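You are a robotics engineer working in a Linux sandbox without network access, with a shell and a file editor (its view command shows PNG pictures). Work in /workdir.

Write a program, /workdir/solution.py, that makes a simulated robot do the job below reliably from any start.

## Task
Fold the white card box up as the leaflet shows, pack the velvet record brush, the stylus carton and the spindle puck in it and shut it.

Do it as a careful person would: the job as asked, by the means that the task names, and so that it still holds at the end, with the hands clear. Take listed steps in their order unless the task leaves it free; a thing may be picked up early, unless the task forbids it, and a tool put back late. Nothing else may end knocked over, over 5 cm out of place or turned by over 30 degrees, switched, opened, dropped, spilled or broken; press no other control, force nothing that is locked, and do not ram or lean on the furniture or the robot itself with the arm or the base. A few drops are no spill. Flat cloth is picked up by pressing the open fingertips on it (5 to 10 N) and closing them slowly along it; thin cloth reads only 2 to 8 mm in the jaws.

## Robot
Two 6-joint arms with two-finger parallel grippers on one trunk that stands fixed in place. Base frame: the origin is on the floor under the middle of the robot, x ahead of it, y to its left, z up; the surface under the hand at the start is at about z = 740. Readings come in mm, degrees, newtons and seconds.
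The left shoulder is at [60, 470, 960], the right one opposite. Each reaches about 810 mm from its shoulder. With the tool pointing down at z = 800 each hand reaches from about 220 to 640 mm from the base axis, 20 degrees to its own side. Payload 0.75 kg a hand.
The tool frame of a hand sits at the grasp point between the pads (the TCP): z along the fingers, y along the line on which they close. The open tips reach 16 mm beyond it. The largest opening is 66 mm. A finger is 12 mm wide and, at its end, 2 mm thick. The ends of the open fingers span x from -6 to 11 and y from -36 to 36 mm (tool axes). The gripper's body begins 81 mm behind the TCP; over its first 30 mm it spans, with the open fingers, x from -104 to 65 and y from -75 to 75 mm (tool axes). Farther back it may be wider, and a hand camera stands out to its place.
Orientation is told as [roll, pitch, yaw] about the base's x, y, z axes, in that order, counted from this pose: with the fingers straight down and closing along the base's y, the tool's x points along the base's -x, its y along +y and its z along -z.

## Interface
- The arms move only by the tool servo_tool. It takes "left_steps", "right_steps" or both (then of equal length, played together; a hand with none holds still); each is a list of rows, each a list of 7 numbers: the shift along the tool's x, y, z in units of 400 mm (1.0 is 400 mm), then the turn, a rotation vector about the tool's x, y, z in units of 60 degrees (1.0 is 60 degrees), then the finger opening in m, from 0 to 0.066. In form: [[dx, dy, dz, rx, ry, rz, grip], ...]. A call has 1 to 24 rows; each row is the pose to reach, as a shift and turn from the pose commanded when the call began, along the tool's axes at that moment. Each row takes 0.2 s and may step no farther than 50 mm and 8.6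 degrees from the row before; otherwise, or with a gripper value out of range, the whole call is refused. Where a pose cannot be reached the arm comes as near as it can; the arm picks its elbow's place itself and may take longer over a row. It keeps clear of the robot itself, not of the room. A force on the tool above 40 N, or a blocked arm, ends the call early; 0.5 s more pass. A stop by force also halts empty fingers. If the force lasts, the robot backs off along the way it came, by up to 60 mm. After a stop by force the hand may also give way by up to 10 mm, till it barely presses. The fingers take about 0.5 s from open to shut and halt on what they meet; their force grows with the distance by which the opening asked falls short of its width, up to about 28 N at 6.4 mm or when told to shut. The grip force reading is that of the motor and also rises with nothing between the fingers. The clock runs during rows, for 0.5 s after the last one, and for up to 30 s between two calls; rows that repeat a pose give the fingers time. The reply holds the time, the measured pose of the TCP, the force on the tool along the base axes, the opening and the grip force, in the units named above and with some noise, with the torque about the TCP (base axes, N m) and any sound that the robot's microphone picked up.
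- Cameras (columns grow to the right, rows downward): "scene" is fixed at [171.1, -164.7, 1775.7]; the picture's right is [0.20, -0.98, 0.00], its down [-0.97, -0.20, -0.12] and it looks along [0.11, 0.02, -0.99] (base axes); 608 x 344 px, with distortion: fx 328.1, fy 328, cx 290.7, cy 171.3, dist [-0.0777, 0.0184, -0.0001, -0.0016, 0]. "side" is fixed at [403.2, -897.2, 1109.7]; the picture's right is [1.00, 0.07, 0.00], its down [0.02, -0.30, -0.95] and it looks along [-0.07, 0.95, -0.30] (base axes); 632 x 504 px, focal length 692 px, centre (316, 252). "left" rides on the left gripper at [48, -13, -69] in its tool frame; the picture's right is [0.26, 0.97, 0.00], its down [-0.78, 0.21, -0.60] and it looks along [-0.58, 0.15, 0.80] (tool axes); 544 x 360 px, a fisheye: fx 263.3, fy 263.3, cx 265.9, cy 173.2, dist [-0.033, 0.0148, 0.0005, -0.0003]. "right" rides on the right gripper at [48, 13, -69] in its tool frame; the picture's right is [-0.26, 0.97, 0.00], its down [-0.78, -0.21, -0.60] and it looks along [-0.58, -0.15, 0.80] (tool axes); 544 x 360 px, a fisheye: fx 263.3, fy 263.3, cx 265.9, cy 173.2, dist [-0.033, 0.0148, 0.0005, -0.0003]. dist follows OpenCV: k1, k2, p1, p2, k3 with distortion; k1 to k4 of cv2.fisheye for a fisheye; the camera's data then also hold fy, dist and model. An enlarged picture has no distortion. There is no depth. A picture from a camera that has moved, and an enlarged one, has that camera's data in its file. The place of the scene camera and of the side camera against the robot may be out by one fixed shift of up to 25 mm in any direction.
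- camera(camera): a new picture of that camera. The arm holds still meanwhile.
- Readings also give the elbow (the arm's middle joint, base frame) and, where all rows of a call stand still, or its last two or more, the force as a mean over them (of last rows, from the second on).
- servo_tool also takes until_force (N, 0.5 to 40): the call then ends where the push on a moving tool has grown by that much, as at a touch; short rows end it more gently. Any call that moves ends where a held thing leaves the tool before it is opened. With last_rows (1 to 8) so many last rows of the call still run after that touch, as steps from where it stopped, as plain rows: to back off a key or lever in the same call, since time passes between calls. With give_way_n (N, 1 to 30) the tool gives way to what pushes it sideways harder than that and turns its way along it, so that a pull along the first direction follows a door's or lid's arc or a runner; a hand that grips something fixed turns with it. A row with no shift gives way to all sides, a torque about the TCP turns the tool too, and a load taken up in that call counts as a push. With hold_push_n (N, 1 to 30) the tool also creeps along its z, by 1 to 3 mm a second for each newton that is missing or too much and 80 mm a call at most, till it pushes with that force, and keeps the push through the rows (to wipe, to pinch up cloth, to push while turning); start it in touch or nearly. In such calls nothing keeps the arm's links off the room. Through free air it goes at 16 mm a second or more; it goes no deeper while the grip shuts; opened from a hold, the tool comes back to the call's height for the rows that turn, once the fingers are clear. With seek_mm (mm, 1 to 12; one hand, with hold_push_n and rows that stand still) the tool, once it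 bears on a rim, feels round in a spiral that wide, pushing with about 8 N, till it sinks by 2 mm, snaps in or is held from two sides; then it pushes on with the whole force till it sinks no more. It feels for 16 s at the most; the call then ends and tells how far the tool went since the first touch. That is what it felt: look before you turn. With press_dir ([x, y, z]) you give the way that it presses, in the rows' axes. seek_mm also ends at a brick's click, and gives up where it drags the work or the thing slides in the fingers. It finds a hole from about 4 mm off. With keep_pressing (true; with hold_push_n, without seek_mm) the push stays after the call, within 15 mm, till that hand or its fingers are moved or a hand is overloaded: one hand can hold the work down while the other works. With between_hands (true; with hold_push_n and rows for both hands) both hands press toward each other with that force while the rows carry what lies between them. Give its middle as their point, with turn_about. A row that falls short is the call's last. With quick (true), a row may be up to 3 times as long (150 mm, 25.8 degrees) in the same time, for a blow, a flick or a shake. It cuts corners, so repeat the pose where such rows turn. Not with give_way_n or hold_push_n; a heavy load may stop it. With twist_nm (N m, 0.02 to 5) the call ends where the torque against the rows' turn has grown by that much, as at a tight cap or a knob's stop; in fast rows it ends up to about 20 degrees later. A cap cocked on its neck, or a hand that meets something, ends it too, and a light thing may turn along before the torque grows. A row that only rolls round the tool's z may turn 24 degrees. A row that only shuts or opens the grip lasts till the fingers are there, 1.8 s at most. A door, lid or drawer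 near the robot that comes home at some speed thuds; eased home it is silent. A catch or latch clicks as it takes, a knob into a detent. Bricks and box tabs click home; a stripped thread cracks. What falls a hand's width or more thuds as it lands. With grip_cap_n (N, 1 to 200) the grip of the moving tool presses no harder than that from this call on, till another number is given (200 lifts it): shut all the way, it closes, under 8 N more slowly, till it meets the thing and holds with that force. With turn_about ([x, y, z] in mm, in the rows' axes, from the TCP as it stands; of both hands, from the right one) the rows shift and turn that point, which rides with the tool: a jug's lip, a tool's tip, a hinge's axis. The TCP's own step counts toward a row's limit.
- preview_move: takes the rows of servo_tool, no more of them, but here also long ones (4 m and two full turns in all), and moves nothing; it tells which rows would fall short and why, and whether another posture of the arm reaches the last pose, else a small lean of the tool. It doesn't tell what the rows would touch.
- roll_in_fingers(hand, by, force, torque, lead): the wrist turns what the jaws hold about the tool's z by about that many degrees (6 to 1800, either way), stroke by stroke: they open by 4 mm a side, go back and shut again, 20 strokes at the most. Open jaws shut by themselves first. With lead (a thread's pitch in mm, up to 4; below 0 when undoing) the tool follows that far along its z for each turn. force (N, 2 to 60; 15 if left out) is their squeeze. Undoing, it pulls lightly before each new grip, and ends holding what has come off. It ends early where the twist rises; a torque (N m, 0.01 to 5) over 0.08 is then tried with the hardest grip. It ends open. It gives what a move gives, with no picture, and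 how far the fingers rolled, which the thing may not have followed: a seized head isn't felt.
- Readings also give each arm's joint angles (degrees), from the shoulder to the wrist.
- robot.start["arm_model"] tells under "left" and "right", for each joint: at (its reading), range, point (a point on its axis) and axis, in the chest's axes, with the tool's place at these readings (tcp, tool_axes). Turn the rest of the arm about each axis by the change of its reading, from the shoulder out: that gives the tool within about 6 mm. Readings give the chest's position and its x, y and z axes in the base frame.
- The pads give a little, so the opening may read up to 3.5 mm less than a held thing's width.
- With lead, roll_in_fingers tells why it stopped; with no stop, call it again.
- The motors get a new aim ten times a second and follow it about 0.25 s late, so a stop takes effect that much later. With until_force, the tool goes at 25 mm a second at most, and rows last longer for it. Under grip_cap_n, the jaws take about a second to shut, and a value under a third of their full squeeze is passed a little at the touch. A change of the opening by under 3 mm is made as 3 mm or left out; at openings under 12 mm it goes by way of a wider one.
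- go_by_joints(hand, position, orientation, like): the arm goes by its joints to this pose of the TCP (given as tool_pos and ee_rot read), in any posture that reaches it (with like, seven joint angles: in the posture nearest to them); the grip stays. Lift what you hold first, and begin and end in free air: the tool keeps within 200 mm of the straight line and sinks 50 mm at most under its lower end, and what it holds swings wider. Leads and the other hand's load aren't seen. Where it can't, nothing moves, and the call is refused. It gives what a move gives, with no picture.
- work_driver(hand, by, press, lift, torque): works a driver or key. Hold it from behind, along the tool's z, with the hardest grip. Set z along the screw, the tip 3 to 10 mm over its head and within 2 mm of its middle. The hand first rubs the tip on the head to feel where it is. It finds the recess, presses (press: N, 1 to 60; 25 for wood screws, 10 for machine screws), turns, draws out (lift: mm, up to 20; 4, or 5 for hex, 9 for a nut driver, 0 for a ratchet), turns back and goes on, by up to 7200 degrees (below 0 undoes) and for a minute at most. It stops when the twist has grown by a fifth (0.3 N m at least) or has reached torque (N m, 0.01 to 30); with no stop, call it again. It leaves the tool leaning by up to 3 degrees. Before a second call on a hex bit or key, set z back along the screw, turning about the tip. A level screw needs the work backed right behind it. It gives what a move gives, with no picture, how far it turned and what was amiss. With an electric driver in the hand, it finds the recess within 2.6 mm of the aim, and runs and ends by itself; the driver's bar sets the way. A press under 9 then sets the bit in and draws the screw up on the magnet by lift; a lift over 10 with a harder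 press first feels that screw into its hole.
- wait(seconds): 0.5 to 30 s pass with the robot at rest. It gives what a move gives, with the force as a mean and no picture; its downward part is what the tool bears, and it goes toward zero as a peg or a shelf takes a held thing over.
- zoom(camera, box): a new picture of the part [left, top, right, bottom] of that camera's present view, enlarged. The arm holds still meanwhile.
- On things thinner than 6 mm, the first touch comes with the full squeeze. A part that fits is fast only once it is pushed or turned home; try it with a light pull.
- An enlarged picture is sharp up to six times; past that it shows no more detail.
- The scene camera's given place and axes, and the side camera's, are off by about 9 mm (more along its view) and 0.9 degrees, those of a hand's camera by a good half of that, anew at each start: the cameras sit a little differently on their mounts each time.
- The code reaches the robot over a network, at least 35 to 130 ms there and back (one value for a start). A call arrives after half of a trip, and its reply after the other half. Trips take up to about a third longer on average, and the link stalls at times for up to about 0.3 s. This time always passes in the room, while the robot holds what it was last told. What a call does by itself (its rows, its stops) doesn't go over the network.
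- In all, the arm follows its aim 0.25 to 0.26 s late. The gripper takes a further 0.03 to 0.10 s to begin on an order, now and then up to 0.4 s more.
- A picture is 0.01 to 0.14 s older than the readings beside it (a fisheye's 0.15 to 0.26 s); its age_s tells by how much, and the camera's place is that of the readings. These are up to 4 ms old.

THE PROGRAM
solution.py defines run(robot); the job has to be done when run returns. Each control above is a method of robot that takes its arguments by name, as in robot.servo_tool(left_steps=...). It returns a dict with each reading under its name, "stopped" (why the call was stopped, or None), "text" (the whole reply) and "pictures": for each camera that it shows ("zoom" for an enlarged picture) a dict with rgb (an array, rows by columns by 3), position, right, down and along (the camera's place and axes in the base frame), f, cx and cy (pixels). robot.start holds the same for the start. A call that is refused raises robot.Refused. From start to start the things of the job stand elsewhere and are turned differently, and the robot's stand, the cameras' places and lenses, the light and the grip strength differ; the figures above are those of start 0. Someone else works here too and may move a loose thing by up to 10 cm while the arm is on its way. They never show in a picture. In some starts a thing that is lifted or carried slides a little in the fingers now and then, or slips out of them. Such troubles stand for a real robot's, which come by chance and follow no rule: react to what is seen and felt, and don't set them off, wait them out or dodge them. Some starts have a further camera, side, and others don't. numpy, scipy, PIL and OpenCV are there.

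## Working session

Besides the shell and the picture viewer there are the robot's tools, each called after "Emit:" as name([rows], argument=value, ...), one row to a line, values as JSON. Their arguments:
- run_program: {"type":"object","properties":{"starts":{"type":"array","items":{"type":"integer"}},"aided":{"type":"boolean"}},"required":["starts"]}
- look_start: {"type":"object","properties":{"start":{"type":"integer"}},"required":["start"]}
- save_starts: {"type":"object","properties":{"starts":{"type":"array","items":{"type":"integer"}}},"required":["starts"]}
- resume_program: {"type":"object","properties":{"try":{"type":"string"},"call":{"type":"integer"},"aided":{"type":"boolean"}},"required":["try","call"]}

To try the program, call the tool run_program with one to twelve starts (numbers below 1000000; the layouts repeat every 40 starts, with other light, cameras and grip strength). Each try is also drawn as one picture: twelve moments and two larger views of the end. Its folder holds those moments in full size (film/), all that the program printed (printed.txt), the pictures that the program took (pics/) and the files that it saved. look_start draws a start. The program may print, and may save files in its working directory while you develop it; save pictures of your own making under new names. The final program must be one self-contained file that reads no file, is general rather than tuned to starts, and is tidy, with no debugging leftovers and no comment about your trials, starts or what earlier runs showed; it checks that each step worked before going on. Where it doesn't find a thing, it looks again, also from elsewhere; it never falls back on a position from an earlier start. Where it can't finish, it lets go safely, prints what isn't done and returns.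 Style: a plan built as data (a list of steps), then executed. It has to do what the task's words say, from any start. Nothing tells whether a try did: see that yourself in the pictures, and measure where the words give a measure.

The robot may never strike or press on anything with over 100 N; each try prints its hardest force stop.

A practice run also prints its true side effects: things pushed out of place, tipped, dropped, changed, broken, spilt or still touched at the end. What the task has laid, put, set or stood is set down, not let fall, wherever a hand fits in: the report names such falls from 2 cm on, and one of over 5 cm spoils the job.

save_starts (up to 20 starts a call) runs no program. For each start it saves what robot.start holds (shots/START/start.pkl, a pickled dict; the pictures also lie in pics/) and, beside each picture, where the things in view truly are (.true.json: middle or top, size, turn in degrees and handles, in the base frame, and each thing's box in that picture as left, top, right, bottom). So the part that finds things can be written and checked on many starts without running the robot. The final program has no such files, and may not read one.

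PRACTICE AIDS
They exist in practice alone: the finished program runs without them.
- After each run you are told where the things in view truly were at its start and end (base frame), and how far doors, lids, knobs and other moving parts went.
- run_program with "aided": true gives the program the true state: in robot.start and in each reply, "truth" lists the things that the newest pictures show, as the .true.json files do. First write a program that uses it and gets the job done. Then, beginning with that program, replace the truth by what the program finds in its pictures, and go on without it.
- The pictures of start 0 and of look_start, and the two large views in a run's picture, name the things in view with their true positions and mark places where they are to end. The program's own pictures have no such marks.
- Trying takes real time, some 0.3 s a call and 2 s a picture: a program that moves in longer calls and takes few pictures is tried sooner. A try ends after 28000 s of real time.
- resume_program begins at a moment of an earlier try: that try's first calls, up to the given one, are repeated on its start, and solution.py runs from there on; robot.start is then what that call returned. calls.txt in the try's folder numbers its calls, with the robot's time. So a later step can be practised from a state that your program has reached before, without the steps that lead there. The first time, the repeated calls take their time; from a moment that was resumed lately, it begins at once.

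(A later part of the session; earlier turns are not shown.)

```bash
cd /workdir && cat src/f_job.py
```

```text
# ---------------------------------------------------------------- looking and moving about

HOME = {"left": Aim(np.array([330.0, 430, 990]), DOWN, WIDE), "right": Aim(np.array([330.0, -430, 990]), DOWN, WIDE)}
CAMERA = {"left": Frame(np.array([48.0, -13, -69]), unit([-0.52, 0.13, 0.85])),
          "right": Frame(np.array([48.0, 13, -69]), unit([-0.52, -0.13, 0.85]))}
# searches for the box, as passes of (reach, swing, step)
IN_PLACE, NEAR_BY, FAR_OFF = [(0, 0, 1)], [(18, 6, 3)], [(120, 24, 8), (12, 5, 3)]
ANYWHERE, ANY_WAY_ROUND = [(260, 56, 10), (16, 6, 4)], [(260, 180, 12), (16, 6, 4)]
# windows, in pixels, within which a camera that is not yet calibrated may show an edge
ROUGH, ROUGHER = (12, 7, 4, 3, 3), (36, 24, 15, 9, 5, 3, 3)


def other(hand):
    return HANDS[hand == "left"]


def fingertip(point, axes, span=0.0):
    """The fingers with their lowest corner at a point."""
    return Aim(point, axes, span, corner=float(np.clip(-axes[2, 0] * 30, -1, 1)))


def leaning(hand, point, lean):
    """A turn that leans a tool at this point back toward its shoulder."""
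    return turn(np.cross(unit((point - SHOULDER[hand]) * [1, 1, 0]), Z) * lean)


def gaze(hand, target, axes, distance):
    """The aim from which the hand's camera has the target between its open fingers."""
    return Aim(target - axes @ (CAMERA[hand].origin + CAMERA[hand].axes * distance - TIP), axes, WIDE)


def lookout(hand, box):
    """Where a hand that has nothing else to do watches the box from."""
    frame = on_table(*np.clip(box.place, (330, -30, 0), (410, 110, 0)))
    if hand == "right":
        return Aim(frame(0, -270, 150), Rz(90) @ DOWN, WIDE)
    return Aim(frame(0, 310, 245), Rz(-90) @ DOWN, WIDE)


def apart(place, another):
    """By how much two places differ, at about a hand's breadth from their middle."""
    return np.linalg.norm((np.asarray(place) - another) * [1, 1, 1.5])


class Job:
    """The robot with all that it has found out."""

    def __init__(self, robot):
        self.robot = robot
        self.arms = Arms(robot)
        self.tracker = Tracker()
        self.items = make_items()
        self.room = None
        self.calibrated = set()
        self.locked = set()             # creases that the front wall holds fast
        self.bends = Counter()          # how often each crease has been bent as far as the fingers take it

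    @property
    def box(self):
        return self.tracker.box

    @property
    def ready(self):
        return self.calibrated == set(HANDS)

    def enough(self, crease, angle):
        """The angle at which a crease counts as folded: a little less once further bending has not helped."""
        return angle - 2 * np.clip(self.bends[crease] - 1, 0, 2)

    def trust(self, tracker):
        self.tracker = tracker
        for hand in HANDS:
            self.arms[hand].offsets = tracker.offsets(hand)

    def shoot(self, camera):
        picture = self.robot.camera(camera=camera)["pictures"][camera]
        view = View(camera, picture, self.arms[camera].q if camera in HANDS else None)
        self.tracker.aim_view(view)
        if camera not in HANDS:
            view.behind_arms = view.silhouette([body for hand in HANDS for body in self.arms[hand].bodies()], 6)
        return view

    def overview(self):
        """The table as the scene camera shows it; each arm swings aside for a picture of what it hides."""
        self.go_home()
        view = self.shoot("scene")
        for hand in HANDS:
            self.travel(hand, replace(HOME[hand], point=HOME[hand].point * [0.9, 0.15, 1]))
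            view = view.filled_from(self.shoot("scene"))
            self.travel(hand, HOME[hand])
        return view

    def match(self, views, ranges, searches, windows=(7, 4, 3, 3)):
        """Fit the box to the views, after ever wider searches for its place. Returns whether it fits.

        Each of the ranges names creases that have moved, with the least and the most that their angles may be.
        Rims do not show against a pale background, so a poorer fit will do where the box has stayed in place.
        """
        moved = carried_by(*(name for group in ranges for name in group))
        best, most = None, 45
        for search in searches:
            trial = deepcopy(self.tracker)
            for name in CREASES:
                trial.loosen(name, 1.5 * (abs(self.box.angle[name]) > 4 and name not in self.locked))
            for reach, swing, step in search:
                trial.hunt(views, reach, swing, step, [name for name in PANELS if name not in moved])
            for group in ranges:
                trial.scan(views, group)
            panel, fits, bold = trial.fit(views, windows)
            if fits.sum() < most or any((fits[bold & (panel == name)] - 0.45).sum() <= -4 for name in moved):
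                continue
            share = fits[bold].sum() / max(bold.sum(), 25)
            if share > 0.7:
                best = trial
                break
            if share > 0.55 and self.ready and apart(trial.box.place, self.box.place) < 7:
                best, most = trial, fits.sum()
        if best:
            self.trust(best)
        return best is not None

    def look(self, *hands, ranges=(), held=False):
        """Find the box, and the angles of some creases within their ranges, with the hands' cameras."""
        views = [self.shoot(hand) for hand in hands]
        if not self.match(views, ranges, [IN_PLACE] * held + [NEAR_BY, FAR_OFF]):
            raise Trouble("the box is not seen where it should be")
        return views

    def watch(self, *hands):
        for hand in hands:
            self.travel(hand, lookout(hand, self.box))

    def look_again(self, ranges=()):
        """Find the box from the lookouts, if need be after a search of the whole table."""
        self.watch(*HANDS)
        with suppress(Trouble):
            return self.look(*HANDS, ranges=ranges)
        self.match([self.overview()], ranges, [FAR_OFF, ANYWHERE, ANY_WAY_ROUND])
        self.watch(*HANDS)
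        return self.look(*HANDS, ranges=ranges)

    def obstacles(self, but=None):
        """Points on the box and on the things that lie about."""
        tops = [item.outline() + Z * (item.level + item.size[2])
                for item in self.items if item is not but and item.place is not None]
        return np.vstack([self.box.rims(), *tops])

    def leeway(self, hand, hull, wrist):
        """How far a hand stays within its reach, off the robot and off the leaflet; also for many poses at once."""
        plate = np.maximum(hull[..., 0] - PLATE_FRONT, hull[..., 2] - PLATE_TOP) - 25
        pillar = np.linalg.norm((hull - SHOULDER[hand])[..., :2], axis=-1) - 150
        return np.minimum(reach_to_spare(hand, wrist), np.min([plate, pillar, self.room.leaflet_gap(hull) - 8], axis=0).min(-1))

    def possible(self, hand, aim, spare=0.0):
        if self.leeway(hand, aim.hull, aim.wrist) < spare or aim.hull[2:, 2].min() < TABLE + 20:
            return False
        q = self.arms[hand].solve(aim)
        return q is not None and q[4] > 12

    def travel(self, hand, aim):
        """Go up, across and down to an aim in free air, no higher than what stands in the way asks for."""
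        arm = self.arms[hand]
        if arm.adrift and arm.tool(TIP)[2] > TABLE + 75:
            self.arms.anchor(hand)
        start = arm.aim.seen_as(aim)
        if np.linalg.norm(start.point - aim.point) + np.linalg.norm(turn_of(start.axes.T @ aim.axes)) < 1:
            return
        obstacles = self.obstacles() if self.room else np.zeros((0, 3))

        def clear(q):
            tool = forward(hand, q + arm.offsets)
            pose = Aim(tool(TIP), tool.axes, aim.span)
            return (pose.hull[:, 2].min() > TABLE + 30 and pose.gap(obstacles) > 10
                    and (not self.room or self.leeway(hand, pose.hull, pose.wrist) > -8))

        for height in TABLE + np.array([40, 80, 120, 160, 210, 260]):
            up, over = arm.lifted(arm.aim, height), arm.lifted(aim, height)
            across = arm.sweep(up, over)
            if all(clear(q) for q, _ in across):
                down = arm.line([aim], 25, 6, over) if np.linalg.norm(over.point - aim.point) > 1 else []
                return self.arms.fly(hand, arm.line([up], 25, 6) + across + down)
        raise Trouble(f"the {hand} hand finds no way to {aim.point.round()}")

    def go_home(self):
        for hand in HANDS:
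            self.travel(hand, HOME[hand])

    def hover(self, hand, aim, height=95.0):
        """Go high over an aim, and open the fingers so that the camera sees past them."""
        self.travel(hand, self.arms[hand].lifted(Aim(aim.tool(TIP), aim.axes, WIDE), TABLE + height))

    def approach(self, hand, aim, *watchers, height=95.0):
        """Go over an aim, and make sure that the box has stayed where it was."""
        before, start = self.box.place, self.arms[hand].tool.origin
        self.hover(hand, aim, height)
        if np.linalg.norm(self.arms[hand].tool.origin - start) > 45:
            self.look(hand, *watchers)
        if apart(before, self.box.place) > 15:
            raise Trouble("the box has been moved")

    def press(self, hand, aim, force, flat=True):
        """Come straight down on the aim and press there; flat: on card that lies on the table."""
        arms, arm = self.arms, self.arms[hand]
        self.travel(hand, aim.moved(6 * Z))
        arms.settle(hand)
        arms.move(hand, aim, aim.moved(0, push=-force * Z), step=3)
        if abs(arm.now(aim).point[2] - aim.point[2]) > 5:
            raise Trouble(f"the {hand} hand has not come down on what it should press")
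        if flat:
            self.tracker.touch(hand, arm.q, aim.offset, aim.point[2])
            self.trust(self.tracker)
        arm.adopt()

    def let_go(self, *hands, shifts=(25 * Z,)):
        """Ease the push of the hands and take them away."""
        eased = {hand: self.arms[hand].aim.moved(0, push=np.zeros(3)) for hand in hands}
        self.arms.move_both({hand: [aim, *map(aim.moved, shifts)] for hand, aim in eased.items()}, 15)
        for hand in hands:
            self.arms[hand].bias[:] = 0

    def withdraw(self, hand):
        """Whatever a hand was at: open fingers let go and rise, shut ones are drawn back first."""
        arm = self.arms[hand]
        arm.bias[:] = 0
        now = arm.now()
        if now.point[2] < TABLE + 140:
            if now.span < 3:
                aims = [now, arm.lifted(now.moved(-30 * now.axes[:, 2]), 0)]
            else:
                lower = now.seen_as(replace(now, finger=-np.clip(10 * now.axes[2, 1], -1, 1)))
                aims = [replace(lower, span=min(now.span + 12, WIDE))] * 3
            with suppress(Trouble):
                self.arms.move(hand, *aims, arm.lifted(aims[-1], TABLE + 100), step=12, grip_cap_n=200)

    def recover(self):
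        for hand in sorted(HANDS, key=lambda hand: -self.arms[hand].aim.push[2]):
            self.withdraw(hand)


# ---------------------------------------------------------------- steps, and the first of them

class Step:
    """A step of the plan. It is tried until done() holds, with the box where the hands can take up its poses()."""

    title = ""
    station = None      # where the box lies best for it
    ranges = ()         # the creases that it moves, with the angles at which a try that breaks off may leave them

    def poses(self, box):
        """The poses, as (hand, aim), that the step takes up round a box."""
        return []

    def done(self, job):
        raise NotImplementedError

    def do(self, job):
        raise NotImplementedError


class Survey(Step):
    title = "find the blank, the table's edges and the leaflet"

    def done(self, job):
        return job.room is not None

    def hand_finds(self, job, hand):
        job.travel(hand, gaze(hand, job.box.frame.origin, Rz(90 if hand == "right" else -90) @ DOWN, 400))
        view = job.shoot(hand)
        job.go_home()
        return job.match([view], (), [ANYWHERE, ANY_WAY_ROUND], ROUGHER)

    def do(self, job):
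        view = job.overview()
        job.tracker.expect("place", (380, 110, 0), (300, 300, 90))
        if not (job.match([view], (), [ANYWHERE, ANY_WAY_ROUND], ROUGH) or any(self.hand_finds(job, hand) for hand in HANDS)):
            raise Trouble("the blank is not seen")
        job.tracker.expect("scene", 0, [16] * 3 + [0.8] * 3)
        job.tracker.loosen("place", (22, 22, 1.5))
        job.tracker.aim_view(view)
        job.room = Room(view, job.box)


@dataclass
class Calibrate(Step):
    """Learn the errors of an arm's joints and of its camera from varied views of the flat blank."""
    hand: str

    @property
    def title(self):
        return f"calibrate the {self.hand} hand"

    def done(self, job):
        return self.hand in job.calibrated

    def options(self, job):
        hand, side, leans = self.hand, 1 if self.hand == "left" else -1, (-30, 0, 30)
        for y, yaw, rx, ry, far in product(30 + side * np.array([0, 130, 260]), range(-135, 136, 45), leans, leans, (250, 330, 430)):
            aim = gaze(hand, job.box.frame(0, y, 0), turn([rx, ry, 0]) @ Rz(yaw) @ DOWN, far)
            steep = (aim.axes @ CAMERA[hand].axes)[2] < -0.6
            free = (aim.hull.min(0) > [PLATE_FRONT + 40, -np.inf, TABLE + 85]).all() and aim.point[1] * side > -150
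            if steep and free and job.possible(hand, aim, 20):
                yield job.arms[hand].solve(aim) * [2, 2, 2, 1, 1, 0.4], far, aim

    def do(self, job):
        hand, options, tried, good = self.hand, list(self.options(job)), [], 0

        def worth(option):
            posture, far, aim = option
            if not tried:
                return -abs(far - 330) - 400 * (1 + aim.axes[2, 2]) - 0.3 * np.linalg.norm(aim.point - HOME[hand].point)
            return min(np.linalg.norm(posture - old) for old in tried) - 0.2 * far

        job.go_home()
        while good < 6 and len(tried) < min(10, len(options)):
            posture, _, aim = max(options, key=worth)
            tried.append(posture)
            with suppress(Trouble):
                job.travel(hand, aim)
                good += job.match([job.shoot(hand)], (), [[], [(120, 18, 8)]], ROUGHER if good < 3 else ROUGH)
        job.go_home()
        if good < 3:
            raise Trouble(f"the {hand} hand's camera does not make out the blank")
        job.calibrated.add(hand)
```

```bash
cd /workdir && cat src/e_room.py; ls runs/105_start39 runs/105_start70 | head -80; cat mk.sh; cat dev/go.py
```

```text
# ---------------------------------------------------------------- the table and the things on it

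class Chart:
    """A view redrawn from above for one level: rows run along x, columns along y."""

    def __init__(self, view, low, high, level, cell):
        self.low, self.cell = np.array(low, float), cell
        x, y = np.mgrid[low[0]:high[0]:cell, low[1]:high[1]:cell]
        self.points = np.dstack([x, y, np.full_like(x, TABLE + level, float)])
        pixels = view.pixels(self.points)
        self.rgb = sample(view.rgb, pixels, 0.0)
        self.pale = sample(view.pale, pixels, 0.0)
        self.seen = sample(view.behind_arms, pixels, 1.0) == 0

    def disc(self, size):
        return disc(int(size / self.cell) | 1)

    def value(self, image, points, outside):
        return sample(image, ((points[..., :2] - self.low) / self.cell)[..., ::-1], outside)


def gold_lettering(chart):
    _, green, blue = cv2.split(chart.rgb)
    ground = cv2.morphologyEx(chart.rgb, cv2.MORPH_OPEN, chart.disc(15))
    return (green > ground[..., 1] + 28) & (ground[..., 0] > 1.2 * ground[..., 2]) & (green > 1.08 * blue)


def green_card(chart):
    red, green, blue = cv2.split(chart.rgb)
    return (green > 1.1 * red + 4) & (green > 1.1 * blue + 4)


def red_plastic(chart):
    red, green, blue = cv2.split(chart.rgb)
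    return (red - 2 * green + blue > 0.28 * red + 10) & (red > 1.25 * blue)


@dataclass(eq=False)
class Item:
    """A thing to be packed. It is known by a coloured mark of some length and width at some height."""
    name: str
    size: tuple
    mark: callable
    mark_size: tuple
    squeeze: float
    berth: tuple                    # its place (x, y, yaw) in the box
    place: np.ndarray = None        # its place on the table
    level: float = 0.0              # of what it stands on

    @property
    def round(self):
        return self.size[0] == self.size[1]

    @property
    def top(self):
        return np.r_[self.place[:2], TABLE + self.level + self.size[2]]

    def outline(self, place=None, room=(0, 0)):
        """Points round its foot, with some room added along and across it."""
        half = np.array(self.size[:2]) / 2 + room
        ring = unit(np.c_[cosd(np.arange(0, 360, 15)), sind(np.arange(0, 360, 15))])
        ring = ring if self.round and max(room) <= 0 else ring / abs(ring).max(1, keepdims=True)
        return on_table(*(self.place if place is None else place))(np.c_[ring * half, np.zeros(len(ring))])

    def gap(self, another, place=None):
        """How far it lies, or would lie at some place, from another item."""
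        points = on_table(*another.place).local(self.outline(place))[:, :2]
        return (abs(points) - np.array(another.size[:2]) / 2).max(1).min()

    def find(self, view, room, middle, reach, lift=0.0):
        """Its place (x, y, yaw) as the view shows it on the table within a reach of some middle, or None."""
        length, width, height = self.mark_size
        chart = Chart(view, np.subtract(middle[:2], reach), np.add(middle[:2], reach), height + lift, 1.0)
        chart.rgb = blurred(chart.rgb, 0.8)
        on_top = room.edge_gap(chart.points + 30 * X) > min(-15, room.edge_gap(np.asarray(middle)) - 60)
        mask = self.mark(chart) & on_top & (room.leaflet_gap(chart.points) > 0)
        mask = cv2.morphologyEx(mask.astype(np.uint8), cv2.MORPH_CLOSE, chart.disc(7))
        best, least = None, 1.0
        for contour in cv2.findContours(mask, cv2.RETR_EXTERNAL, cv2.CHAIN_APPROX_NONE)[0]:
            spot, sides, angle = cv2.minAreaRect(contour[..., ::-1])
            misfit = np.hypot((max(sides) - length) / 17, (min(sides) - width) / 15)
            filled = cv2.contourArea(cv2.convexHull(contour)) / (sides[0] * sides[1] + 1)
            place = np.r_[chart.low + spot, 0 if self.round else wrap(angle + 90 * (sides[1] > sides[0]), 180)]
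            whole = abs(contour - reach).max() < reach - 8 and view.past_fingers(self.outline(place, (-4, -4)) + Z * (height + lift))
            if misfit < least and filled > 0.6 and whole:
                best, least = place, misfit
        return best


def make_items():
    return [Item("velvet record brush", (90, 30, 20), gold_lettering, (62, 8, 20), 10, (0, 20, 0)),
            Item("stylus carton", (52, 38, 18), green_card, (54, 40, 9), 6, (-30, -36, 90)),
            Item("spindle puck", (38, 38, 17), red_plastic, (40, 39, 9), 10, (30, -36, 90))]


class Room:
    """The table's near and right edges and the leaflet that stands on it, as a view from above shows them."""

    LEAFLET_LEAN = 0.5              # how far the leaflet falls back for each mm of height

    def __init__(self, view, box):
        chart = self.chart = Chart(view, (150, -600), (900, 650), 0, 3.0)
        x, y = chart.points[:, 0, 0], chart.points[0, :, 1]
        rays = unit(chart.points - view.frame.origin).reshape(-1, 3)
        blank = np.isfinite(box.strike(view.frame.origin, rays)[0]).reshape(chart.seen.shape)
        free = cv2.erode((chart.seen & ~blank).astype(np.uint8), chart.disc(22)) > 0
        tone = blurred(np.log(chart.rgb + 10), 1.0)

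        def edge(axis, along, start, band):
            """The first long straight line across the table from a start on down an axis, or where the view ends."""
            change = np.ma.array(abs(np.gradient(tone, axis=axis)).max(2), mask=~(free & band))
            lines = (np.ma.median(change, axis=1 - axis).filled(1) > 0.022) | (change.count(1 - axis) < 15)
            return along[lines & (along < start)].max(initial=along[0])

        self.right = edge(1, y, min(box.place[1] - 250, -150), (abs(x - 480) < 180)[:, None])
        self.near = edge(0, x, 400, ((y > self.right + 20) & (y < 400))[None, :])
        table = np.median(chart.pale[(abs(x - 470) < 130)[:, None] & (y > self.right) & (y < 0) & free])
        paper = (chart.pale > (table + 0.75) / 2) & free & (x > 440)[:, None] & (y > self.right + 30)
        paper = cv2.morphologyEx(paper.astype(np.uint8), cv2.MORPH_CLOSE, chart.disc(15))
        paper = cv2.morphologyEx(paper, cv2.MORPH_OPEN, chart.disc(45))
        for contour in cv2.findContours(paper, cv2.RETR_EXTERNAL, cv2.CHAIN_APPROX_SIMPLE)[0]:
            ahead = contour[:, 0, 1] < contour[:, 0, 1].min() + 170 / chart.cell
            cv2.fillConvexPoly(paper, cv2.convexHull(contour[ahead]), 1)
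        paper = np.maximum.accumulate(paper, axis=0)
        outside, inside = (cv2.distanceTransform(mask, cv2.DIST_L2, 5) for mask in (1 - paper, paper))
        self.gap = np.minimum(outside - inside, 300) * chart.cell

    def leaflet_gap(self, points):
        """How far points lie from the leaflet."""
        return self.chart.value(self.gap, points - (points[..., 2:] - TABLE) * self.LEAFLET_LEAN * X, 300.0)

    def edge_gap(self, points):
        """How far points lie inside the table's edges."""
        return np.minimum(points[..., 0] - self.near, points[..., 1] - self.right)

runs/105_start39:
calls.txt
cp_0.pkl
cp_1.pkl
cp_10.pkl
cp_11.pkl
cp_12.pkl
cp_13.pkl
cp_14.pkl
cp_15.pkl
cp_16.pkl
cp_17.pkl
cp_18.pkl
cp_2.pkl
cp_3.pkl
cp_4.pkl
cp_5.pkl
cp_6.pkl
cp_7.pkl
cp_8.pkl
cp_9.pkl
film
film.png
log.txt
pics
printed.txt
rec.pkl
solution.py

runs/105_start70:
calls.txt
cp_0.pkl
cp_1.pkl
cp_2.pkl
cp_3.pkl
cp_4.pkl
cp_5.pkl
cp_6.pkl
film
film.png
log.txt
pics
printed.txt
rec.pkl
solution.py
#!/bin/bash
# usage: [CP=runs/NNN*/cp_x.pkl] [LAST=5] mk.sh go  -> dev build
cd /workdir; cat src/*.py dev/dbg.py $(for n in "$@"; do echo dev/$n.py; done) > solution.py
echo "LAST=${LAST:-99}; STALE=${STALE:-0}" >> solution.py
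if [ -n "$CP" ]; then f=$(ls $CP | tail -1); echo "STATE='$(base64 -w0 $f)'" >> solution.py; python3 -c "import pickle;print('$f call',pickle.load(open('$f','rb'))['n'])"; else echo "STATE=None" >> solution.py; fi
python3 -m py_compile solution.py
import traceback
def run(robot):
    job=start(robot); first=G.get('first',0)
    try:
        if STATE is None: job.recover()
        elif STALE:
            job.arms.take(robot.start); job.robot.n=STALE
            for m in job.arms.arm.values(): m.aim=m.now(); m.halted(); m.rebase()
            job.recover(); job.look_again(PLAN[job.next].ranges)
        for i,step in enumerate(PLAN):
            if i<getattr(job,'next',0): continue
            if i>LAST: break
            print(f'#### {i} {step.title} call {job.robot.n} t={G["t"]}')
            ok=carry_out(job,step)
            if not ok: print('#### FAILED',i); break
            job.next=i+1; checkpoint(job,str(i))
        else:
            job.recover(); job.go_home(); job.arms.wait(5); job.shoot('scene'); print('#### ALL DONE',news(),TRUTH)
    except Exception: print(traceback.format_exc()[-1500:])
    finally: dump()
```

```bash
cd /workdir && cat dev/dbg.py | head -120; grep -n '####' runs/105_start39/log.txt; awk '/#### 18/,0' runs/105_start39/log.txt | cut -c1-260 | head -90
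```

```text
# ======== DEV ========
import builtins, pickle, json, time, io, sys, base64, zlib
np.set_printoptions(precision=1,suppress=True,linewidth=200)
def print(*a,**k):
    with open('log.txt','a') as f: builtins.print(*a,**k,file=f)
SHORT={'right side':'RS','left side':'LS','right front ear':'RFE','left front ear':'LFE','right back ear':'RBE','left back ear':'LBE','front wall':'FW','wall top':'WT','inner wall':'IW','back wall':'BW','lid':'LID','right lid wing':'RW','left lid wing':'LW','lid flap':'FL'}
LONG={'RW':'right wing','LW':'left wing','FL':'flap',**{v:k for k,v in SHORT.items() if v not in('RW','LW','FL')}}
ABBR={v:k for k,v in LONG.items()}
TRUTH={}; SHOWN={}; G=dict(job=None,t=0,rec=[],keep=True)
def tru(r):
    for t in r.get('truth',[]):
        n=t['name'].replace('white card box ','')
        if n in SHORT: TRUTH[SHORT[n]]=t['now']
        elif n=='white card box': TRUTH['box']=tuple(int(v) for v in (*t['centre'],t['yaw'],t['tilt']))
        elif 'centre' in t: TRUTH[n.split()[-1]]=tuple(int(v) for v in (*t['centre'],t['yaw'],t['tilt']))
def news():
    new={k:v for k,v in TRUTH.items() if (max(abs(np.subtract(v,SHOWN.get(k,0)))[:3])>1 if isinstance(v,tuple) else abs(v-SHOWN.get(k,0))>.9)}
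    SHOWN.update(new); return ' '.join(f'{k}={v}'.replace(' ','') for k,v in new.items())
def caller():
    f=sys._getframe(2); o=[]
    while f and f.f_code.co_name not in('run','carry_out'):
        if f.f_code.co_name not in('play','move','move_both','fly','stay','g','w','<listcomp>','dev_play','split_play'): o.append(f'{f.f_code.co_name}:{f.f_lineno}')
        f=f.f_back
    return '<'.join(o[:2])
class Counted:
    def __init__(s,robot,n=0): s.r=robot; s.n=n; s.start=robot.start; s.Refused=robot.Refused
    def __getattr__(s,k):
        if k in('r','n'): raise AttributeError(k)
        f=getattr(s.r,k)
        def g(**kw):
            out=f(**kw); s.n+=1; tru(out); G['t']=out.get('time_s',G['t'])
            for key in out:
                if key=='heard' or 'out of reach' in key or (key=='stopped' and out[key]): print('!!',key,str(out[key])[:200])
            return out
        return g
_play=Arms.play
def dev_play(s,paths,*a,**k):
    try: _play(s,paths,*a,**k)
    finally:
        F=G['job'].box.frame
        for h in paths:
            m=s[h]; n=m.now(m.aim); print(f"  {s.robot.n} {caller()} {h[0]}",F.local(n.point),'e',F.axes.T@(n.point-m.aim.point),'F',(F.axes.T@m.force).round().astype(int),f'o{m.opening}/{m.squeeze}',news())
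Arms.play=dev_play
_match=Job.match
def dev_match(s,views,ranges,searches,*a):
    if G['keep']: G['rec'].append(dict(n=s.robot.n,state=s.tracker.state.copy(),doubt=s.tracker.doubt.copy(),views=[(v.camera,v.lens,v.q) for v in views],behind=[v.behind_arms.astype(bool) if v.camera=='scene' else None for v in views],args=(ranges,searches,*a),truth=dict(TRUTH)))
    ok=_match(s,views,ranges,searches,*a); b=s.box; T=s.tracker
    o=f"* {s.robot.n} {caller()} {'+'.join(v.camera[0] for v in views)} {'ok' if ok else 'FAIL'} {G['fit']} at {b.place}"
    if 'box' in TRUTH: o+=f" d{b.place-np.array(TRUTH['box'])[[0,1,3]]}"
    for n in CREASES:
        t=TRUTH.get(ABBR[n],b.angle[n])
        if any(n in g for g in ranges) or abs(t-b.angle[n])>2: o+=f" {ABBR[n]}={b.angle[n]:.0f}({t-b.angle[n]:+.0f}~{T.spread(n)[0]:.1f})"
    print(o); return ok
Job.match=dev_match
Tracker.spread=lambda s,n: np.sqrt(s.doubt.diagonal()[s.SLOT[n]])
_fit=Tracker.fit
def dev_fit(s,*a):
    p,ok,b=_fit(s,*a); G['fit']=f'{ok[b].sum()}/{b.sum()}'; return p,ok,b
Tracker.fit=dev_fit
class Pk(pickle.Pickler):
    def persistent_id(s,o):
        if isinstance(o,Counted): return 'robot'
        n=getattr(o,'__name__',None)
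        if isinstance(n,str) and globals().get(n) is o: return n
def checkpoint(job,name):
    b=io.BytesIO(); room=job.room
    if room: room.chart.rgb=room.chart.points=room.chart.pale=room.chart.seen=None; room.gap=room.gap.round()
    Pk(b).dump((job,dict(TRUTH))); open(f'cp_{name}.pkl','wb').write(pickle.dumps(dict(n=job.robot.n,z=zlib.compress(b.getvalue()))))
def start(robot):
    tru(robot.start)
    if STATE is None: job=Job(Counted(robot))
    else:
        st=pickle.loads(base64.b64decode(STATE)); r=Counted(robot,st['n'])
        class Un(pickle.Unpickler):
            def persistent_load(s,k): return r if k=='robot' else globals()[k]
        job,t=Un(io.BytesIO(zlib.decompress(st['z']))).load(); TRUTH.update(t); tru(robot.start); news()
    G['job']=job; return job
_notice=notice
def notice(job,item,view,*a):
    ok=_notice(job,item,view,*a); t=TRUTH.get(item.name.split()[-1]); p=item.place
    print(f"+ {job.robot.n} {caller()} {view.camera[0]} {item.name.split()[-1]}",(p,item.level,t and np.r_[p[:2]-t[:2],wrap(p[2]-t[3],180)]) if ok else 'not seen'); return ok
_best=best_station
_slide=slide
def slide(job,target): print('> slide',job.box.place,'->',target); _slide(job,target)
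_cg=choose_grip
def choose_grip(*a):
    t=time.time(); g,tg=_cg(*a); print('> grip',g.item.name,g.turned,g.roll,g.pitch,g.item.place,'->',tg,f'{time.time()-t:.1f}s'); return g,tg
def dump(): pickle.dump(G['rec'],open('rec.pkl','wb'))
1:#### 0 find the blank, the table's edges and the leaflet call 0 t=0
9:#### 1 calibrate the left hand call 16 t=46.5
23:#### 2 calibrate the right hand call 37 t=117.5
37:#### 3 make room for folding call 56 t=173.1
89:#### 4 fold the right side call 111 t=295.1
161:#### 5 fold the left side call 194 t=474.0
228:#### 6 turn the right front ear in call 266 t=626.0
266:#### 7 turn the left front ear in call 304 t=716.9
287:#### 8 turn the right back ear in call 327 t=772.0
308:#### 9 turn the left back ear in call 350 t=830.4
329:#### 10 fold the inner wall call 373 t=883.6
351:#### 11 roll the front wall over the ears call 398 t=930.5
384:#### 12 fold the right wing call 439 t=1042.9
417:#### 13 fold the left wing call 477 t=1120.1
495:#### 14 fold the flap call 559 t=1291.0
526:#### 15 fold the back wall and the lid up call 593 t=1352.7
548:#### 16 pack the velvet record brush call 621 t=1432.9
566:#### 17 pack the stylus carton call 639 t=1469.2
598:#### 18 pack the spindle puck call 673 t=1538.8
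615:#### 19 shut the lid call 690 t=1574.8
722:#### FAILED 19
#### 18 pack the spindle puck call 673 t=1538.8
  675 travel:1257<watch:1207 r [   6.5 -269.7  151.3] e [0.7 0.3 1.3] F [10  7 -1] o65.9/0.1 
* 677 look:1201<do:2262 l+r ok 169/174 at [413.7  -5.7  -2.2] d[-2.3  7.3  0.8] WT=87(+3~0.2) IW=93(-3~0.2)
> grip spindle puck 0 0 0 [ 300.5 -270.     0. ] -> [442.3 -42.8  87.8] 0.0s
  678 travel:1257<hover:1266 r [-113.9 -268.6   84.7] e [-0.7  0.1 -0.3] F [ 7  6 -3] o65.9/0.0 
+ 679 sight:1447<pick_up:1520 r puck (array([ 300.5, -271. ,    0. ]), np.float64(0.0), array([3.5, 6. , 3. ]))
  680 travel:1257<pick_up:1525 r [-102.3 -269.8   27.3] e [ 0.9 -0.5  0.3] F [2 2 4] o58.1/0.1 
  681 pick_up:1527<move_item:1551 r [-101.1 -269.2    5.1] e [2.  0.1 0.1] F [2 1 4] o58.1/0.0 
  682 pick_up:1530<move_item:1551 r [-101.8 -269.9    4.8] e [ 1.4 -0.6 -0.2] F [3 1 8] o37.4/8.2 
  683 move_item:1555<do:2267 r [ 31.7 -36.8  69.1] e [ 1.7 -0.8 -1. ] F [-14 -16   0] o37.4/8.3 puck=(447,-53,813,85,0)
* 684 move_item:1556<do:2267 l ok 35/35 at [414.   -5.3  -2. ] d[-2.   7.7  1. ] WT=87(+3~0.2) IW=93(-3~0.2)
  685 set_down:1539<move_item:1560 r [ 30.3 -36.1  17.6] e [0.6 0.4 1.6] F [3 3 3] o37.4/8.2 puck=(446,-52,761,85,0)
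  686 set_down:1540<move_item:1560 r [ 29.4 -37.    8. ] e [-0.3 -0.5  1. ] F [-11 -13   6] o37.4/8.6 puck=(445,-53,752,85,0)
  687 set_down:1542<move_item:1560 r [ 28.5 -37.9   7.2] e [-1.2 -1.5 -0.8] F [-2 -3  0] o48.4/0.0 
  688 set_down:1544<move_item:1560 r [ 29.7 -36.5  82.1] e [ 0.  -0.   2.1] F [-1 -2 -6] o48.4/0.1 
  689 travel:1257<hover:1266 r [ 30.7 -46.9  88.6] e [ 1.1 -0.4  0.6] F [15 17 -1] o65.9/0.0 
+ 690 sight:1447<set_down:1545 r puck (array([441.7, -44.1,   0. ]), np.float64(3.0), array([ -3.3,   8.9, -85. ]))
#### 19 shut the lid call 690 t=1574.8
  692 travel:1257<watch:1207 r [   6.7 -269.1  151. ] e [1.1 0.9 1. ] F [11  6 -1] o65.9/0.1 
* 694 look:1201<do:2306 l+r ok 170/174 at [413.7  -5.7  -2.1] d[-2.3  7.3  0.9] WT=87(+3~0.2) IW=93(-3~0.2)
  695 travel:1257<hover:1266 r [  0.  -80.7 120. ] e [0. 0. 0.] F [2 0 5] o65.9/0.0 
* 697 look:1201<approach:1273 r+l ok 153/174 at [413.9  -5.1  -2.1] d[-2.1  7.9  0.9] WT=87(+3~0.2) IW=93(-3~0.2)
  698 travel:1257<press:1280 r [ -0.6 -76.3  61.9] e [-0.6 -0.3 -0.4] F [-4 -2  4] o14.0/0.1 
  699 press:1282<hold_down:1939 r [ -0.8 -75.4  54.8] e [-0.8  0.6 -1.5] F [ 2  1 10] o14.8/3.3 
* 700 look:1201<bring_over:2322 l ok 39/39 at [413.8  -5.5  -2.1] d[-2.2  7.5  0.9] WT=87(+3~0.2) IW=93(-3~0.2)
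  701 travel:1257<bring_over:2329 l [  1.  239.2  76.7] e [ 1.  -0.9  1.1] F [0 0 2] o60.1/0.0 
  702 bring_over:2330<do:2308 l [  1.2 131.6  65.7] e [1.2 1.6 0. ] F [-9  5  4] o60.1/0.2 
  703 bring_over:2333<do:2308 l [ 2.3 45.7 83.3] e [2.3 1.4 0. ] F [-8  7  4] o60.1/0.2 box=(416,-13,743,-3,1) brush=(401,4,755,-2,1) BW=90.5 LID=54.6
  704 unhook:2169<bring_over:2334 r [  0.6 -74.3  58.2] e [1.3 0.7 3.4] F [ 9  6 -8] o28.5/0.0 box=(416,-15,741,-3,0) brush=(401,3,753,-3,0) carton=(385,-43,752,-93,0) BW=88.6 LID=56.0
  705 let_go:1293<unhook:2170 r [   1.8 -129.1   77.3] e [2.5 0.9 2.5] F [ 9  5 -8] o28.5/0.0 
  706 bring_over:2335<do:2308 l [ 2.1 41.4 79.7] e [2.1 0.7 2. ] F [-8  7  5] o60.1/0.2 LID=62.6
  707 travel:1257<watch:1207 r [   7.7 -270.1  150.5] e [ 1.4 -0.1  0.5] F [-1 -1 -6] o65.9/0.0 puck=(445,-55,752,85,0)
* 708 look:1201<bring_over:2339 r ok 137/137 at [413.8  -8.6  -2.4] d[-2.2  6.4  0.6] WT=87(+3~0.2) IW=93(-3~0.2) LID=63(-0~1.8)
  709 tuck:2354<do:2309 l [ 2.3 42.3 74.4] e [ 0.2  1.7 -1.4] F [-10   8   3] o54.2/0.1 BW=90.5 LID=66.7
* 710 look:1201<tuck:2355 r ok 136/157 at [414.   -8.6  -2.3] d[-2.   6.4  0.7] WT=87(+3~0.2) IW=93(-3~0.2) LID=66(+1~1.2)
  711 travel:1257<tuck:2359 r [  -0.6 -111.9  105.8] e [-0.6 -0.3 -0.3] F [-1  0  4] o0.0/25.9 
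  712 tuck:2361<do:2309 r [  0.2 -86.9 101.3] e [ 0.2 -0.3  0.2] F [-8 -7  2] o0.0/25.8 
  713 tuck:2363<do:2309 l [ 1.1 38.  75.6] e [-1.1 -2.6 -0.2] F [ 2  0 -5] o54.2/0.4 box=(416,-17,741,-3,0) brush=(401,1,753,-3,0) carton=(385,-45,752,-93,0) BW=89.6 LID=68.2 FL=61.3
  713 tuck:2363<do:2309 r [ -0.3 -81.4  98.6] e [-0.3  0.2 -0.9] F [-9 -7  2] o0.0/25.9 
  714 tuck:2363<do:2309 l [ 1.2 38.2 75.9] e [-0.9 -2.5  0.1] F [-2  3 -5] o54.2/1.1 FL=80.1
  714 tuck:2363<do:2309 r [  0.2 -75.5  94.1] e [ 0.2  0.2 -0.3] F [ -8 -10   3] o0.0/25.6 
  715 tuck:2363<do:2309 l [ 1.4 38.1 75.9] e [-0.7 -2.5  0.1] F [ 2  2 -3] o54.2/0.8 puck=(444,-57,752,85,0) BW=88.3 FL=98.9
  715 tuck:2363<do:2309 r [  0.7 -68.4  91. ] e [ 0.7  0.2 -0.1] F [ -7 -10   3] o0.0/25.9 
  716 tuck:2363<do:2309 l [ 1.4 39.7 74.1] e [-0.8 -0.4 -0.6] F [-7  9  7] o54.2/0.7 puck=(447,-55,753,83,1) BW=85.7 RBE=90.3 LBE=90.2 LID=73.9 FL=109.7
  716 tuck:2363<do:2309 r [  0.6 -62.7  86.6] e [0.6 0.6 0.6] F [ -8 -11   2] o0.0/25.3 
  717 tuck:2363<do:2309 l [ 1.5 37.5 69.9] e [-0.6 -0.8 -0.6] F [-10  10   5] o54.2/0.5 puck=(483,5,751,-47,0) LID=78.4 FL=108.8
  717 tuck:2363<do:2309 r [ -0.2 -66.7  72.5] e [-0.2  0.   0.4] F [ 2 -2  4] o0.0/25.6 
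  718 tuck:2363<do:2309 l [ 1.4 36.4 66. ] e [-0.8 -0.8 -1. ] F [-8  9  5] o54.2/0.2 BW=86.8 LID=83.1 FL=102.6
  718 tuck:2363<do:2309 r [ -0.4 -69.4  59.9] e [-0.4  0.4 -0.5] F [ 0 -2  4] o0.0/25.7 
  719 tuck:2365<do:2309 l [ 1.5 36.5 65.6] e [-0.7 -0.4 -0.2] F [-10   7   6] o54.2/1.2 FL=92.6
  719 tuck:2365<do:2309 r [  1.6 -83.6  62.4] e [ 1.6  0.2 -0.1] F [ 8  8 -6] o0.0/25.9 
  720 tuck:2366<do:2309 r [   1.1 -113.    93.4] e [1.1 0.7 1. ] F [ 9  7 -5] o0.0/26.0 
  721 tuck:2368<do:2309 l [ 1.9 35.9 65.3] e [-0.3 -0.4  2.8] F [-10  11  10] o54.2/0.4 
  722 tuck:2368<do:2309 l [ 2.  35.7 65.3] e [-0.1 -0.3  4.4] F [-8  9 10] o54.2/0.6 FL=93.5
  723 tuck:2369<do:2309 l [ 3.4 37.2 68.1] e [ 1.2 -0.8  1.2] F [ 3 -2 -5] o54.2/0.0 FL=92.6
  724 tuck:2370<do:2309 l [  4.   68.5 126.6] e [ 1.9  0.6 -0.4] F [11 -8 -3] o54.2/0.2 
  725 travel:1257<watch:1207 l [-14.7 309.8 245.1] e [1.5 0.2 0.1] F [10 -5  2] o65.9/0.0 
  726 travel:1257<watch:1207 r [   7.2 -268.5  150.7] e [0.5 1.4 0.7] F [ 1  0 -5] o65.5/0.1 
* 728 look:1201<do:2311 l+r ok 357/365 at [413.7 -10.   -2.3] d[-2.3  7.   0.7] RBE=93(-4~3.2) LBE=92(-3~3.8) WT=87(+3~0.2) IW=93(-3~0.2) BW=84(+2~1.0) LID=85(-2~0.9) FL=57(+35~2.6)
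  730 travel:1257<press:1280 r [  2.6 -73.6  78.3] e [ 2.6  4.4 16. ] F [ 2  2 23] o19.1/0.1 
  731 settle:488<press:1281 r [  2.9 -73.2  78. ] e [ 2.9  4.8 15.7] F [-5 -4 31] o18.7/0.1 
  732 settle:488<press:1281 r [  2.9 -73.6  78. ] e [ 2.9  4.4 15.7] F [-13 -14  34] o19.1/0.1 
!! stopped stopped in row 3 (right hand): the force on the tool passed its limit at 40 N (the readings are from after the stop); the commanded pose is now the measured one
  733 press:1282<do:2313 r [  2.8 -63.7  78.9] e [0. 0. 0.] F [-1 -1  4] o19.9/0.1 
While trying to shut the lid: stopped in row 3 (right hand): the force on the tool passed its limit at 40 N (the readings are from after the stop); the commanded pose is now the measured one
  734 withdraw:1309<recover:1313 r [  2.8 -66.3 100.2] e [-0.  -0.1  0.2] F [ 0 -1 -6] o32.0/0.1 box=(417,-12,741,-3,0) brush=(402,5,753,-3,0) carton=(386,-40,752,-93,0) puck=(484,10,752,-47,0)
  736 travel:1257<watch:1207 l [-15.2 310.1 244.1] e [ 0.9  0.5 -0.9] F [-10   4  -4] o65.9/0.1 
  739 travel:1257<watch:1207 r [   7.1 -269.9  150.3] e [ 0.  -0.   0.3] F [10  6 -1] o65.9/0.0 
* 741 look:1201<look_again:1213 l+r ok 380/388 at [414.6  -4.7  -2.2] d[-2.4  7.3  0.8] RBE=93(-4~3.6) LBE=92(-3~4.0) WT=87(+3~0.2) IW=93(-3~0.2) BW=85(+2~1.0) LID=85(-2~0.9) FL=58(+35~3.0)
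  742 travel:1257<watch:1207 l [-16.7 310.4 244.7] e [-0.3  0.8 -0.3] F [11 -5  2] o65.9/0.1 
  743 travel:1257<watch:1207 r [   5.9 -270.3  149.6] e [ 0.2 -0.3 -0.4] F [-9 -7 -2] o65.9/0.1 
* 745 look:1201<do:2306 l+r ok 358/365 at [414.7  -4.8  -2.2] d[-2.3  7.2  0.8] RBE=93(-4~3.9) LBE=92(-3~4.3) WT=87(+3~0.2) IW=93(-3~0.2) BW=85(+2~0.9) LID=85(-2~0.8) FL=58(+35~3.3)
  747 travel:1257<press:1280 r [  2.6 -73.2  79.1] e [ 2.6  4.8 16.8] F [ 0 -1 23] o18.7/0.0 box=(419,-9,741,-3,0) brush=(404,8,753,-3,0) carton=(388,-38,752,-93,0) puck=(486,12,752,-46,1)
  748 settle:488<press:1281 r [  2.6 -72.8  78.4] e [ 2.6  5.2 16.1] F [ 2  2 34] o18.3/0.1 RW=92.3
  749 settle:488<press:1281 r [  2.6 -73.6  78.5] e [ 2.6  4.4 16.2] F [-12 -16  34] o19.1/0.0 
!! stopped stopped in row 3 (right hand): the force on the tool passed its limit at 40 N (the readings are from after the stop); the commanded pose is now the measured one
  750 press:1282<do:2313 r [  2.3 -64.   79.5] e [0. 0. 0.] F [-2 -3  5] o19.5/0.1 
While trying to shut the lid: stopped in row 3 (right hand): the force on the tool passed its limit at 40 N (the readings are from after the stop); the commanded pose is now the measured one
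  751 withdraw:1309<recover:1313 r [  3.2 -66.2 101.1] e [0.9 0.3 1.1] F [ 1  1 -5] o31.6/0.1 box=(420,-5,741,-3,0) brush=(405,12,753,-3,0) carton=(389,-33,752,-93,0) puck=(487,17,752,-46,0)
  753 travel:1257<watch:1207 l [-17.5 309.7 245. ] e [-0.8  0.1  0. ] F [-10   4  -4] o65.9/0.0 
  756 travel:1257<watch:1207 r [   5.1 -269.2  150.8] e [-0.6  0.8  0.8] F [10  7 -1] o65.5/0.1 
* 758 look:1201<look_again:1213 l+r ok 382/392 at [417.4   2.5  -2.2] d[-2.6  7.5  0.8] RBE=93(-4~4.1) LBE=92(-3~4.5) WT=87(+3~0.2) IW=93(-3~0.2) BW=84(+2~1.0) LID=86(-2~0.9) LW=96(-2~3.2) FL=58(+34~3.6)
> slide [417.4   2.5  -2.2] -> [396.   2.   3.]
  760 travel:1257<hover:1266 l [  0.7  44.5 110.1] e [ 0.7 -0.5  0.1] F [-9 12  1] o65.9/0.1 
  761 travel:1257<slide:1695 r [ -70.5 -437.   249.2] e [-0.  -1.5 -0.8] F [8 2 2] o65.5/0.0 
* 762 look:1201<slide:1696 l ok 88/90 at [417.1   1.2  -2.3] d[-2.9  6.2  0.7] RBE=93(-4~4.4) LBE=92(-3~4.8) WT=87(+3~0.2) IW=93(-3~0.2) BW=85(+2~1.5) LID=85(-2~1.4) LW=96(-2~3.6) FL=61(+32~1.3)
!! stopped stopped in row 8 (left hand): the force on the tool passed its limit at 53 N (the readings are from after the stop); the commanded pose is now the measured one
  763 travel:1257<press:1280 l [ 9.8 34.  65.2] e [0. 0. 0.] F [-5  5  0] o0.0/0.0 box=(428,-19,741,-4,0) brush=(413,-1,753,-3,0) carton=(397,-46,752,-93,0) puck=(495,2,751,-47,0)
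While trying to shut the lid: stopped in row 8 (left hand): the force on the tool passed its limit at 53 N (the readings are from after the stop); the commanded pose is now the measured one
  764 withdraw:1309<recover:1313 l [ 9.4 34.7 99.4] e [ 1.1 -1.2 -0.6] F [-3  2 -7] o0.0/0.0 
```

```bash
cd /workdir && grep -n -E '^(####|>|\+|While|!!)|leaflet' runs/105_start70/log.txt | cut -c1-200 | head -120
```

```text
1:#### 0 find the blank, the table's edges and the leaflet call 0 t=0
2:  2 travel:1257<go_home:1262 l [329.8 429.8 249.9] e [-0.2 -0.2 -0.1] F [10 -3  1] o65.9/0.0 box=(272,195,741,27,0) brush=(351,-126,750,-92,0) carton=(261,-62,749,174,0) puck=(356,-41,748,85,0) leaf
9:#### 1 calibrate the left hand call 16 t=46.4
23:#### 2 calibrate the right hand call 35 t=103.2
37:#### 3 make room for folding call 54 t=155.7
43:+ 65 take_stock:1410<do:1756 s brush (array([ 343.5, -125. ,   85.7]), np.float64(0.0), array([-7.5,  1. , -2.3]))
44:+ 65 take_stock:1410<do:1756 s carton not seen
45:+ 65 take_stock:1410<do:1756 s puck not seen
51:+ 76 take_stock:1410<spot:1431 s brush (array([ 343.3, -125.4,   85.5]), np.float64(0.0), array([-7.7,  0.6, -2.5]))
52:+ 76 take_stock:1410<spot:1431 s carton not seen
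53:+ 76 take_stock:1410<spot:1431 s puck not seen
55:+ 78 spot:1437<do:1759 r carton not seen
57:+ 80 spot:1437<do:1759 r carton not seen
59:+ 83 spot:1437<do:1759 r carton not seen
61:+ 85 spot:1437<do:1759 r carton (array([261. , -61.6,  -5.7]), np.float64(0.0), array([0. , 0.4, 0.3]))
68:+ 97 take_stock:1410<spot:1431 s brush (array([ 343.3, -125.4,   85.5]), np.float64(0.0), array([-7.7,  0.6, -2.5]))
69:+ 97 take_stock:1410<spot:1431 s carton not seen
70:+ 97 take_stock:1410<spot:1431 s puck not seen
72:+ 99 spot:1437<do:1759 r puck not seen
74:+ 101 spot:1437<do:1759 r puck not seen
76:+ 104 spot:1437<do:1759 r puck not seen
78:+ 106 spot:1437<do:1759 r puck (array([349.8, -42.7,   0. ]), np.float64(0.0), array([ -6.2,  -1.7, -85. ]))
79:> grip velvet record brush 0 0 0 [ 343.3 -125.4   85.5] -> [ 390. -285.   90.] 0.0s
81:+ 108 sight:1447<pick_up:1520 r brush (array([ 344.2, -126.4,   87.8]), np.float64(0.0), array([-6.8, -0.4, -0.2]))
85:While trying to make room for folding: the fingers have missed the velvet record brush
97:+ 130 take_stock:1410<do:1756 s brush (array([ 356.3, -204. ,   88.4]), np.float64(0.0), array([-8.7,  2. , -1.6]))
98:+ 130 take_stock:1410<do:1756 s carton not seen
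99:+ 130 take_stock:1410<do:1756 s puck not seen
100:> grip velvet record brush 0 0 0 [ 356.3 -204.    88.4] -> [ 405. -285.   90.] 0.0s
102:+ 133 sight:1447<pick_up:1520 r brush (array([ 356.7, -207. ,   89. ]), np.float64(0.0), array([-8.3, -1. , -1. ]))
112:+ 143 sight:1447<set_down:1545 r brush (array([ 406.5, -286.5,   90. ]), np.float64(0.0), array([-8.5, -1.5,  0. ]))
113:While trying to make room for folding: there is no room to set the stylus carton aside
125:+ 162 take_stock:1410<do:1756 s brush (array([ 406., -287.,   90.]), np.float64(0.0), array([-9., -2.,  0.]))
126:+ 162 take_stock:1410<do:1756 s carton not seen
127:+ 162 take_stock:1410<do:1756 s puck not seen
128:> grip stylus carton 0 0 16 [261.  -61.6  -5.7] -> [ 330. -315.    0.] 0.0s
130:+ 165 sight:1447<pick_up:1520 r carton (array([255. , -62.5,  -6.6]), np.float64(0.0), array([-6. , -0.5, -0.6]))
140:+ 175 sight:1447<set_down:1545 r carton (array([ 332., -317.,    0.]), np.float64(0.0), array([-9., -1., -1.]))
141:> grip spindle puck 0 0 0 [349.8 -42.7   0. ] -> [ 435. -225.   45.] 0.0s
143:+ 177 sight:1447<pick_up:1520 r puck (array([349.8, -42.7,   0. ]), np.float64(0.0), array([ -6.2,  -1.7, -85. ]))
153:+ 187 sight:1447<set_down:1545 r puck (array([ 436., -229.,    0.]), np.float64(0.0), array([-8., -2., 51.]))
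154:#### 4 fold the right side call 187 t=500.9
155:> slide [267.4 195.2  27. ] -> [340.  82.  -3.]
201:> slide [320.7  95.2   3.8] -> [356.  90.   6.]
240:#### 5 fold the left side call 285 t=713.8
241:> slide [350.1  95.1   7.3] -> [388.  74.  -9.]
259:> grip spindle puck 45 0 0 [ 436. -229.    0.] -> [ 270. -255.  -45.] 0.0s
261:+ 305 sight:1447<pick_up:1520 r puck (array([ 435.5, -229.5,    0. ]), np.float64(0.0), array([-8.5, -2.5, 51. ]))
272:+ 316 sight:1447<set_down:1545 r puck (array([ 270. , -255.5,    0. ]), np.float64(0.0), array([-10. ,  -1.5, -83. ]))
273:> slide [378.8  75.4  -1.4] -> [388.  74.  -9.]
290:> slide [380.6  75.8  -5.6] -> [392.  98.  -9.]
357:#### 6 turn the right front ear in call 405 t=957.1
359:> grip spindle puck 0 0 0 [ 270.  -255.5    0. ] -> [ 270. -300.    0.] 0.0s
361:+ 409 sight:1447<pick_up:1520 r puck (array([ 270. , -255.5,    0. ]), np.float64(0.0), array([-10. ,  -1.5, -83. ]))
371:+ 419 sight:1447<set_down:1545 r puck (array([ 269., -303.,    0.]), np.float64(0.0), array([-10.,  -2., -83.]))
372:> slide [401.5  93.6  -7.9] -> [352.   2.  -9.]
373:  420 travel:1257<hover:1266 l [ -0.9 235.2 108.3] e [-0.9  0.2 -1.7] F [-9  3  1] o64.5/0.1 leaflet=(633,145,873,-100,0)
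407:#### 7 turn the left front ear in call 456 t=1078.8
409:> grip velvet record brush 0 0 0 [ 406. -287.   90.] -> [ 405. -330.    0.] 0.0s
411:+ 462 sight:1447<pick_up:1520 r brush (array([ 405. , -286.5,   90. ]), np.float64(0.0), array([-10. ,  -1.5,  -1. ]))
421:+ 472 sight:1447<set_down:1545 r brush (array([ 404.5, -332. ,    0. ]), np.float64(0.0), array([-10.5,  -2. ,  -1. ]))
422:While trying to turn the left front ear in: there is no room to set the stylus carton aside
428:While trying to turn the left front ear in: there is no room to set the stylus carton aside
432:While trying to turn the left front ear in: there is no room to set the stylus carton aside
436:While trying to turn the left front ear in: there is no room to set the stylus carton aside
440:While trying to turn the left front ear in: there is no room to set the stylus carton aside
444:While trying to turn the left front ear in: there is no room to set the stylus carton aside
445:#### FAILED 7
```

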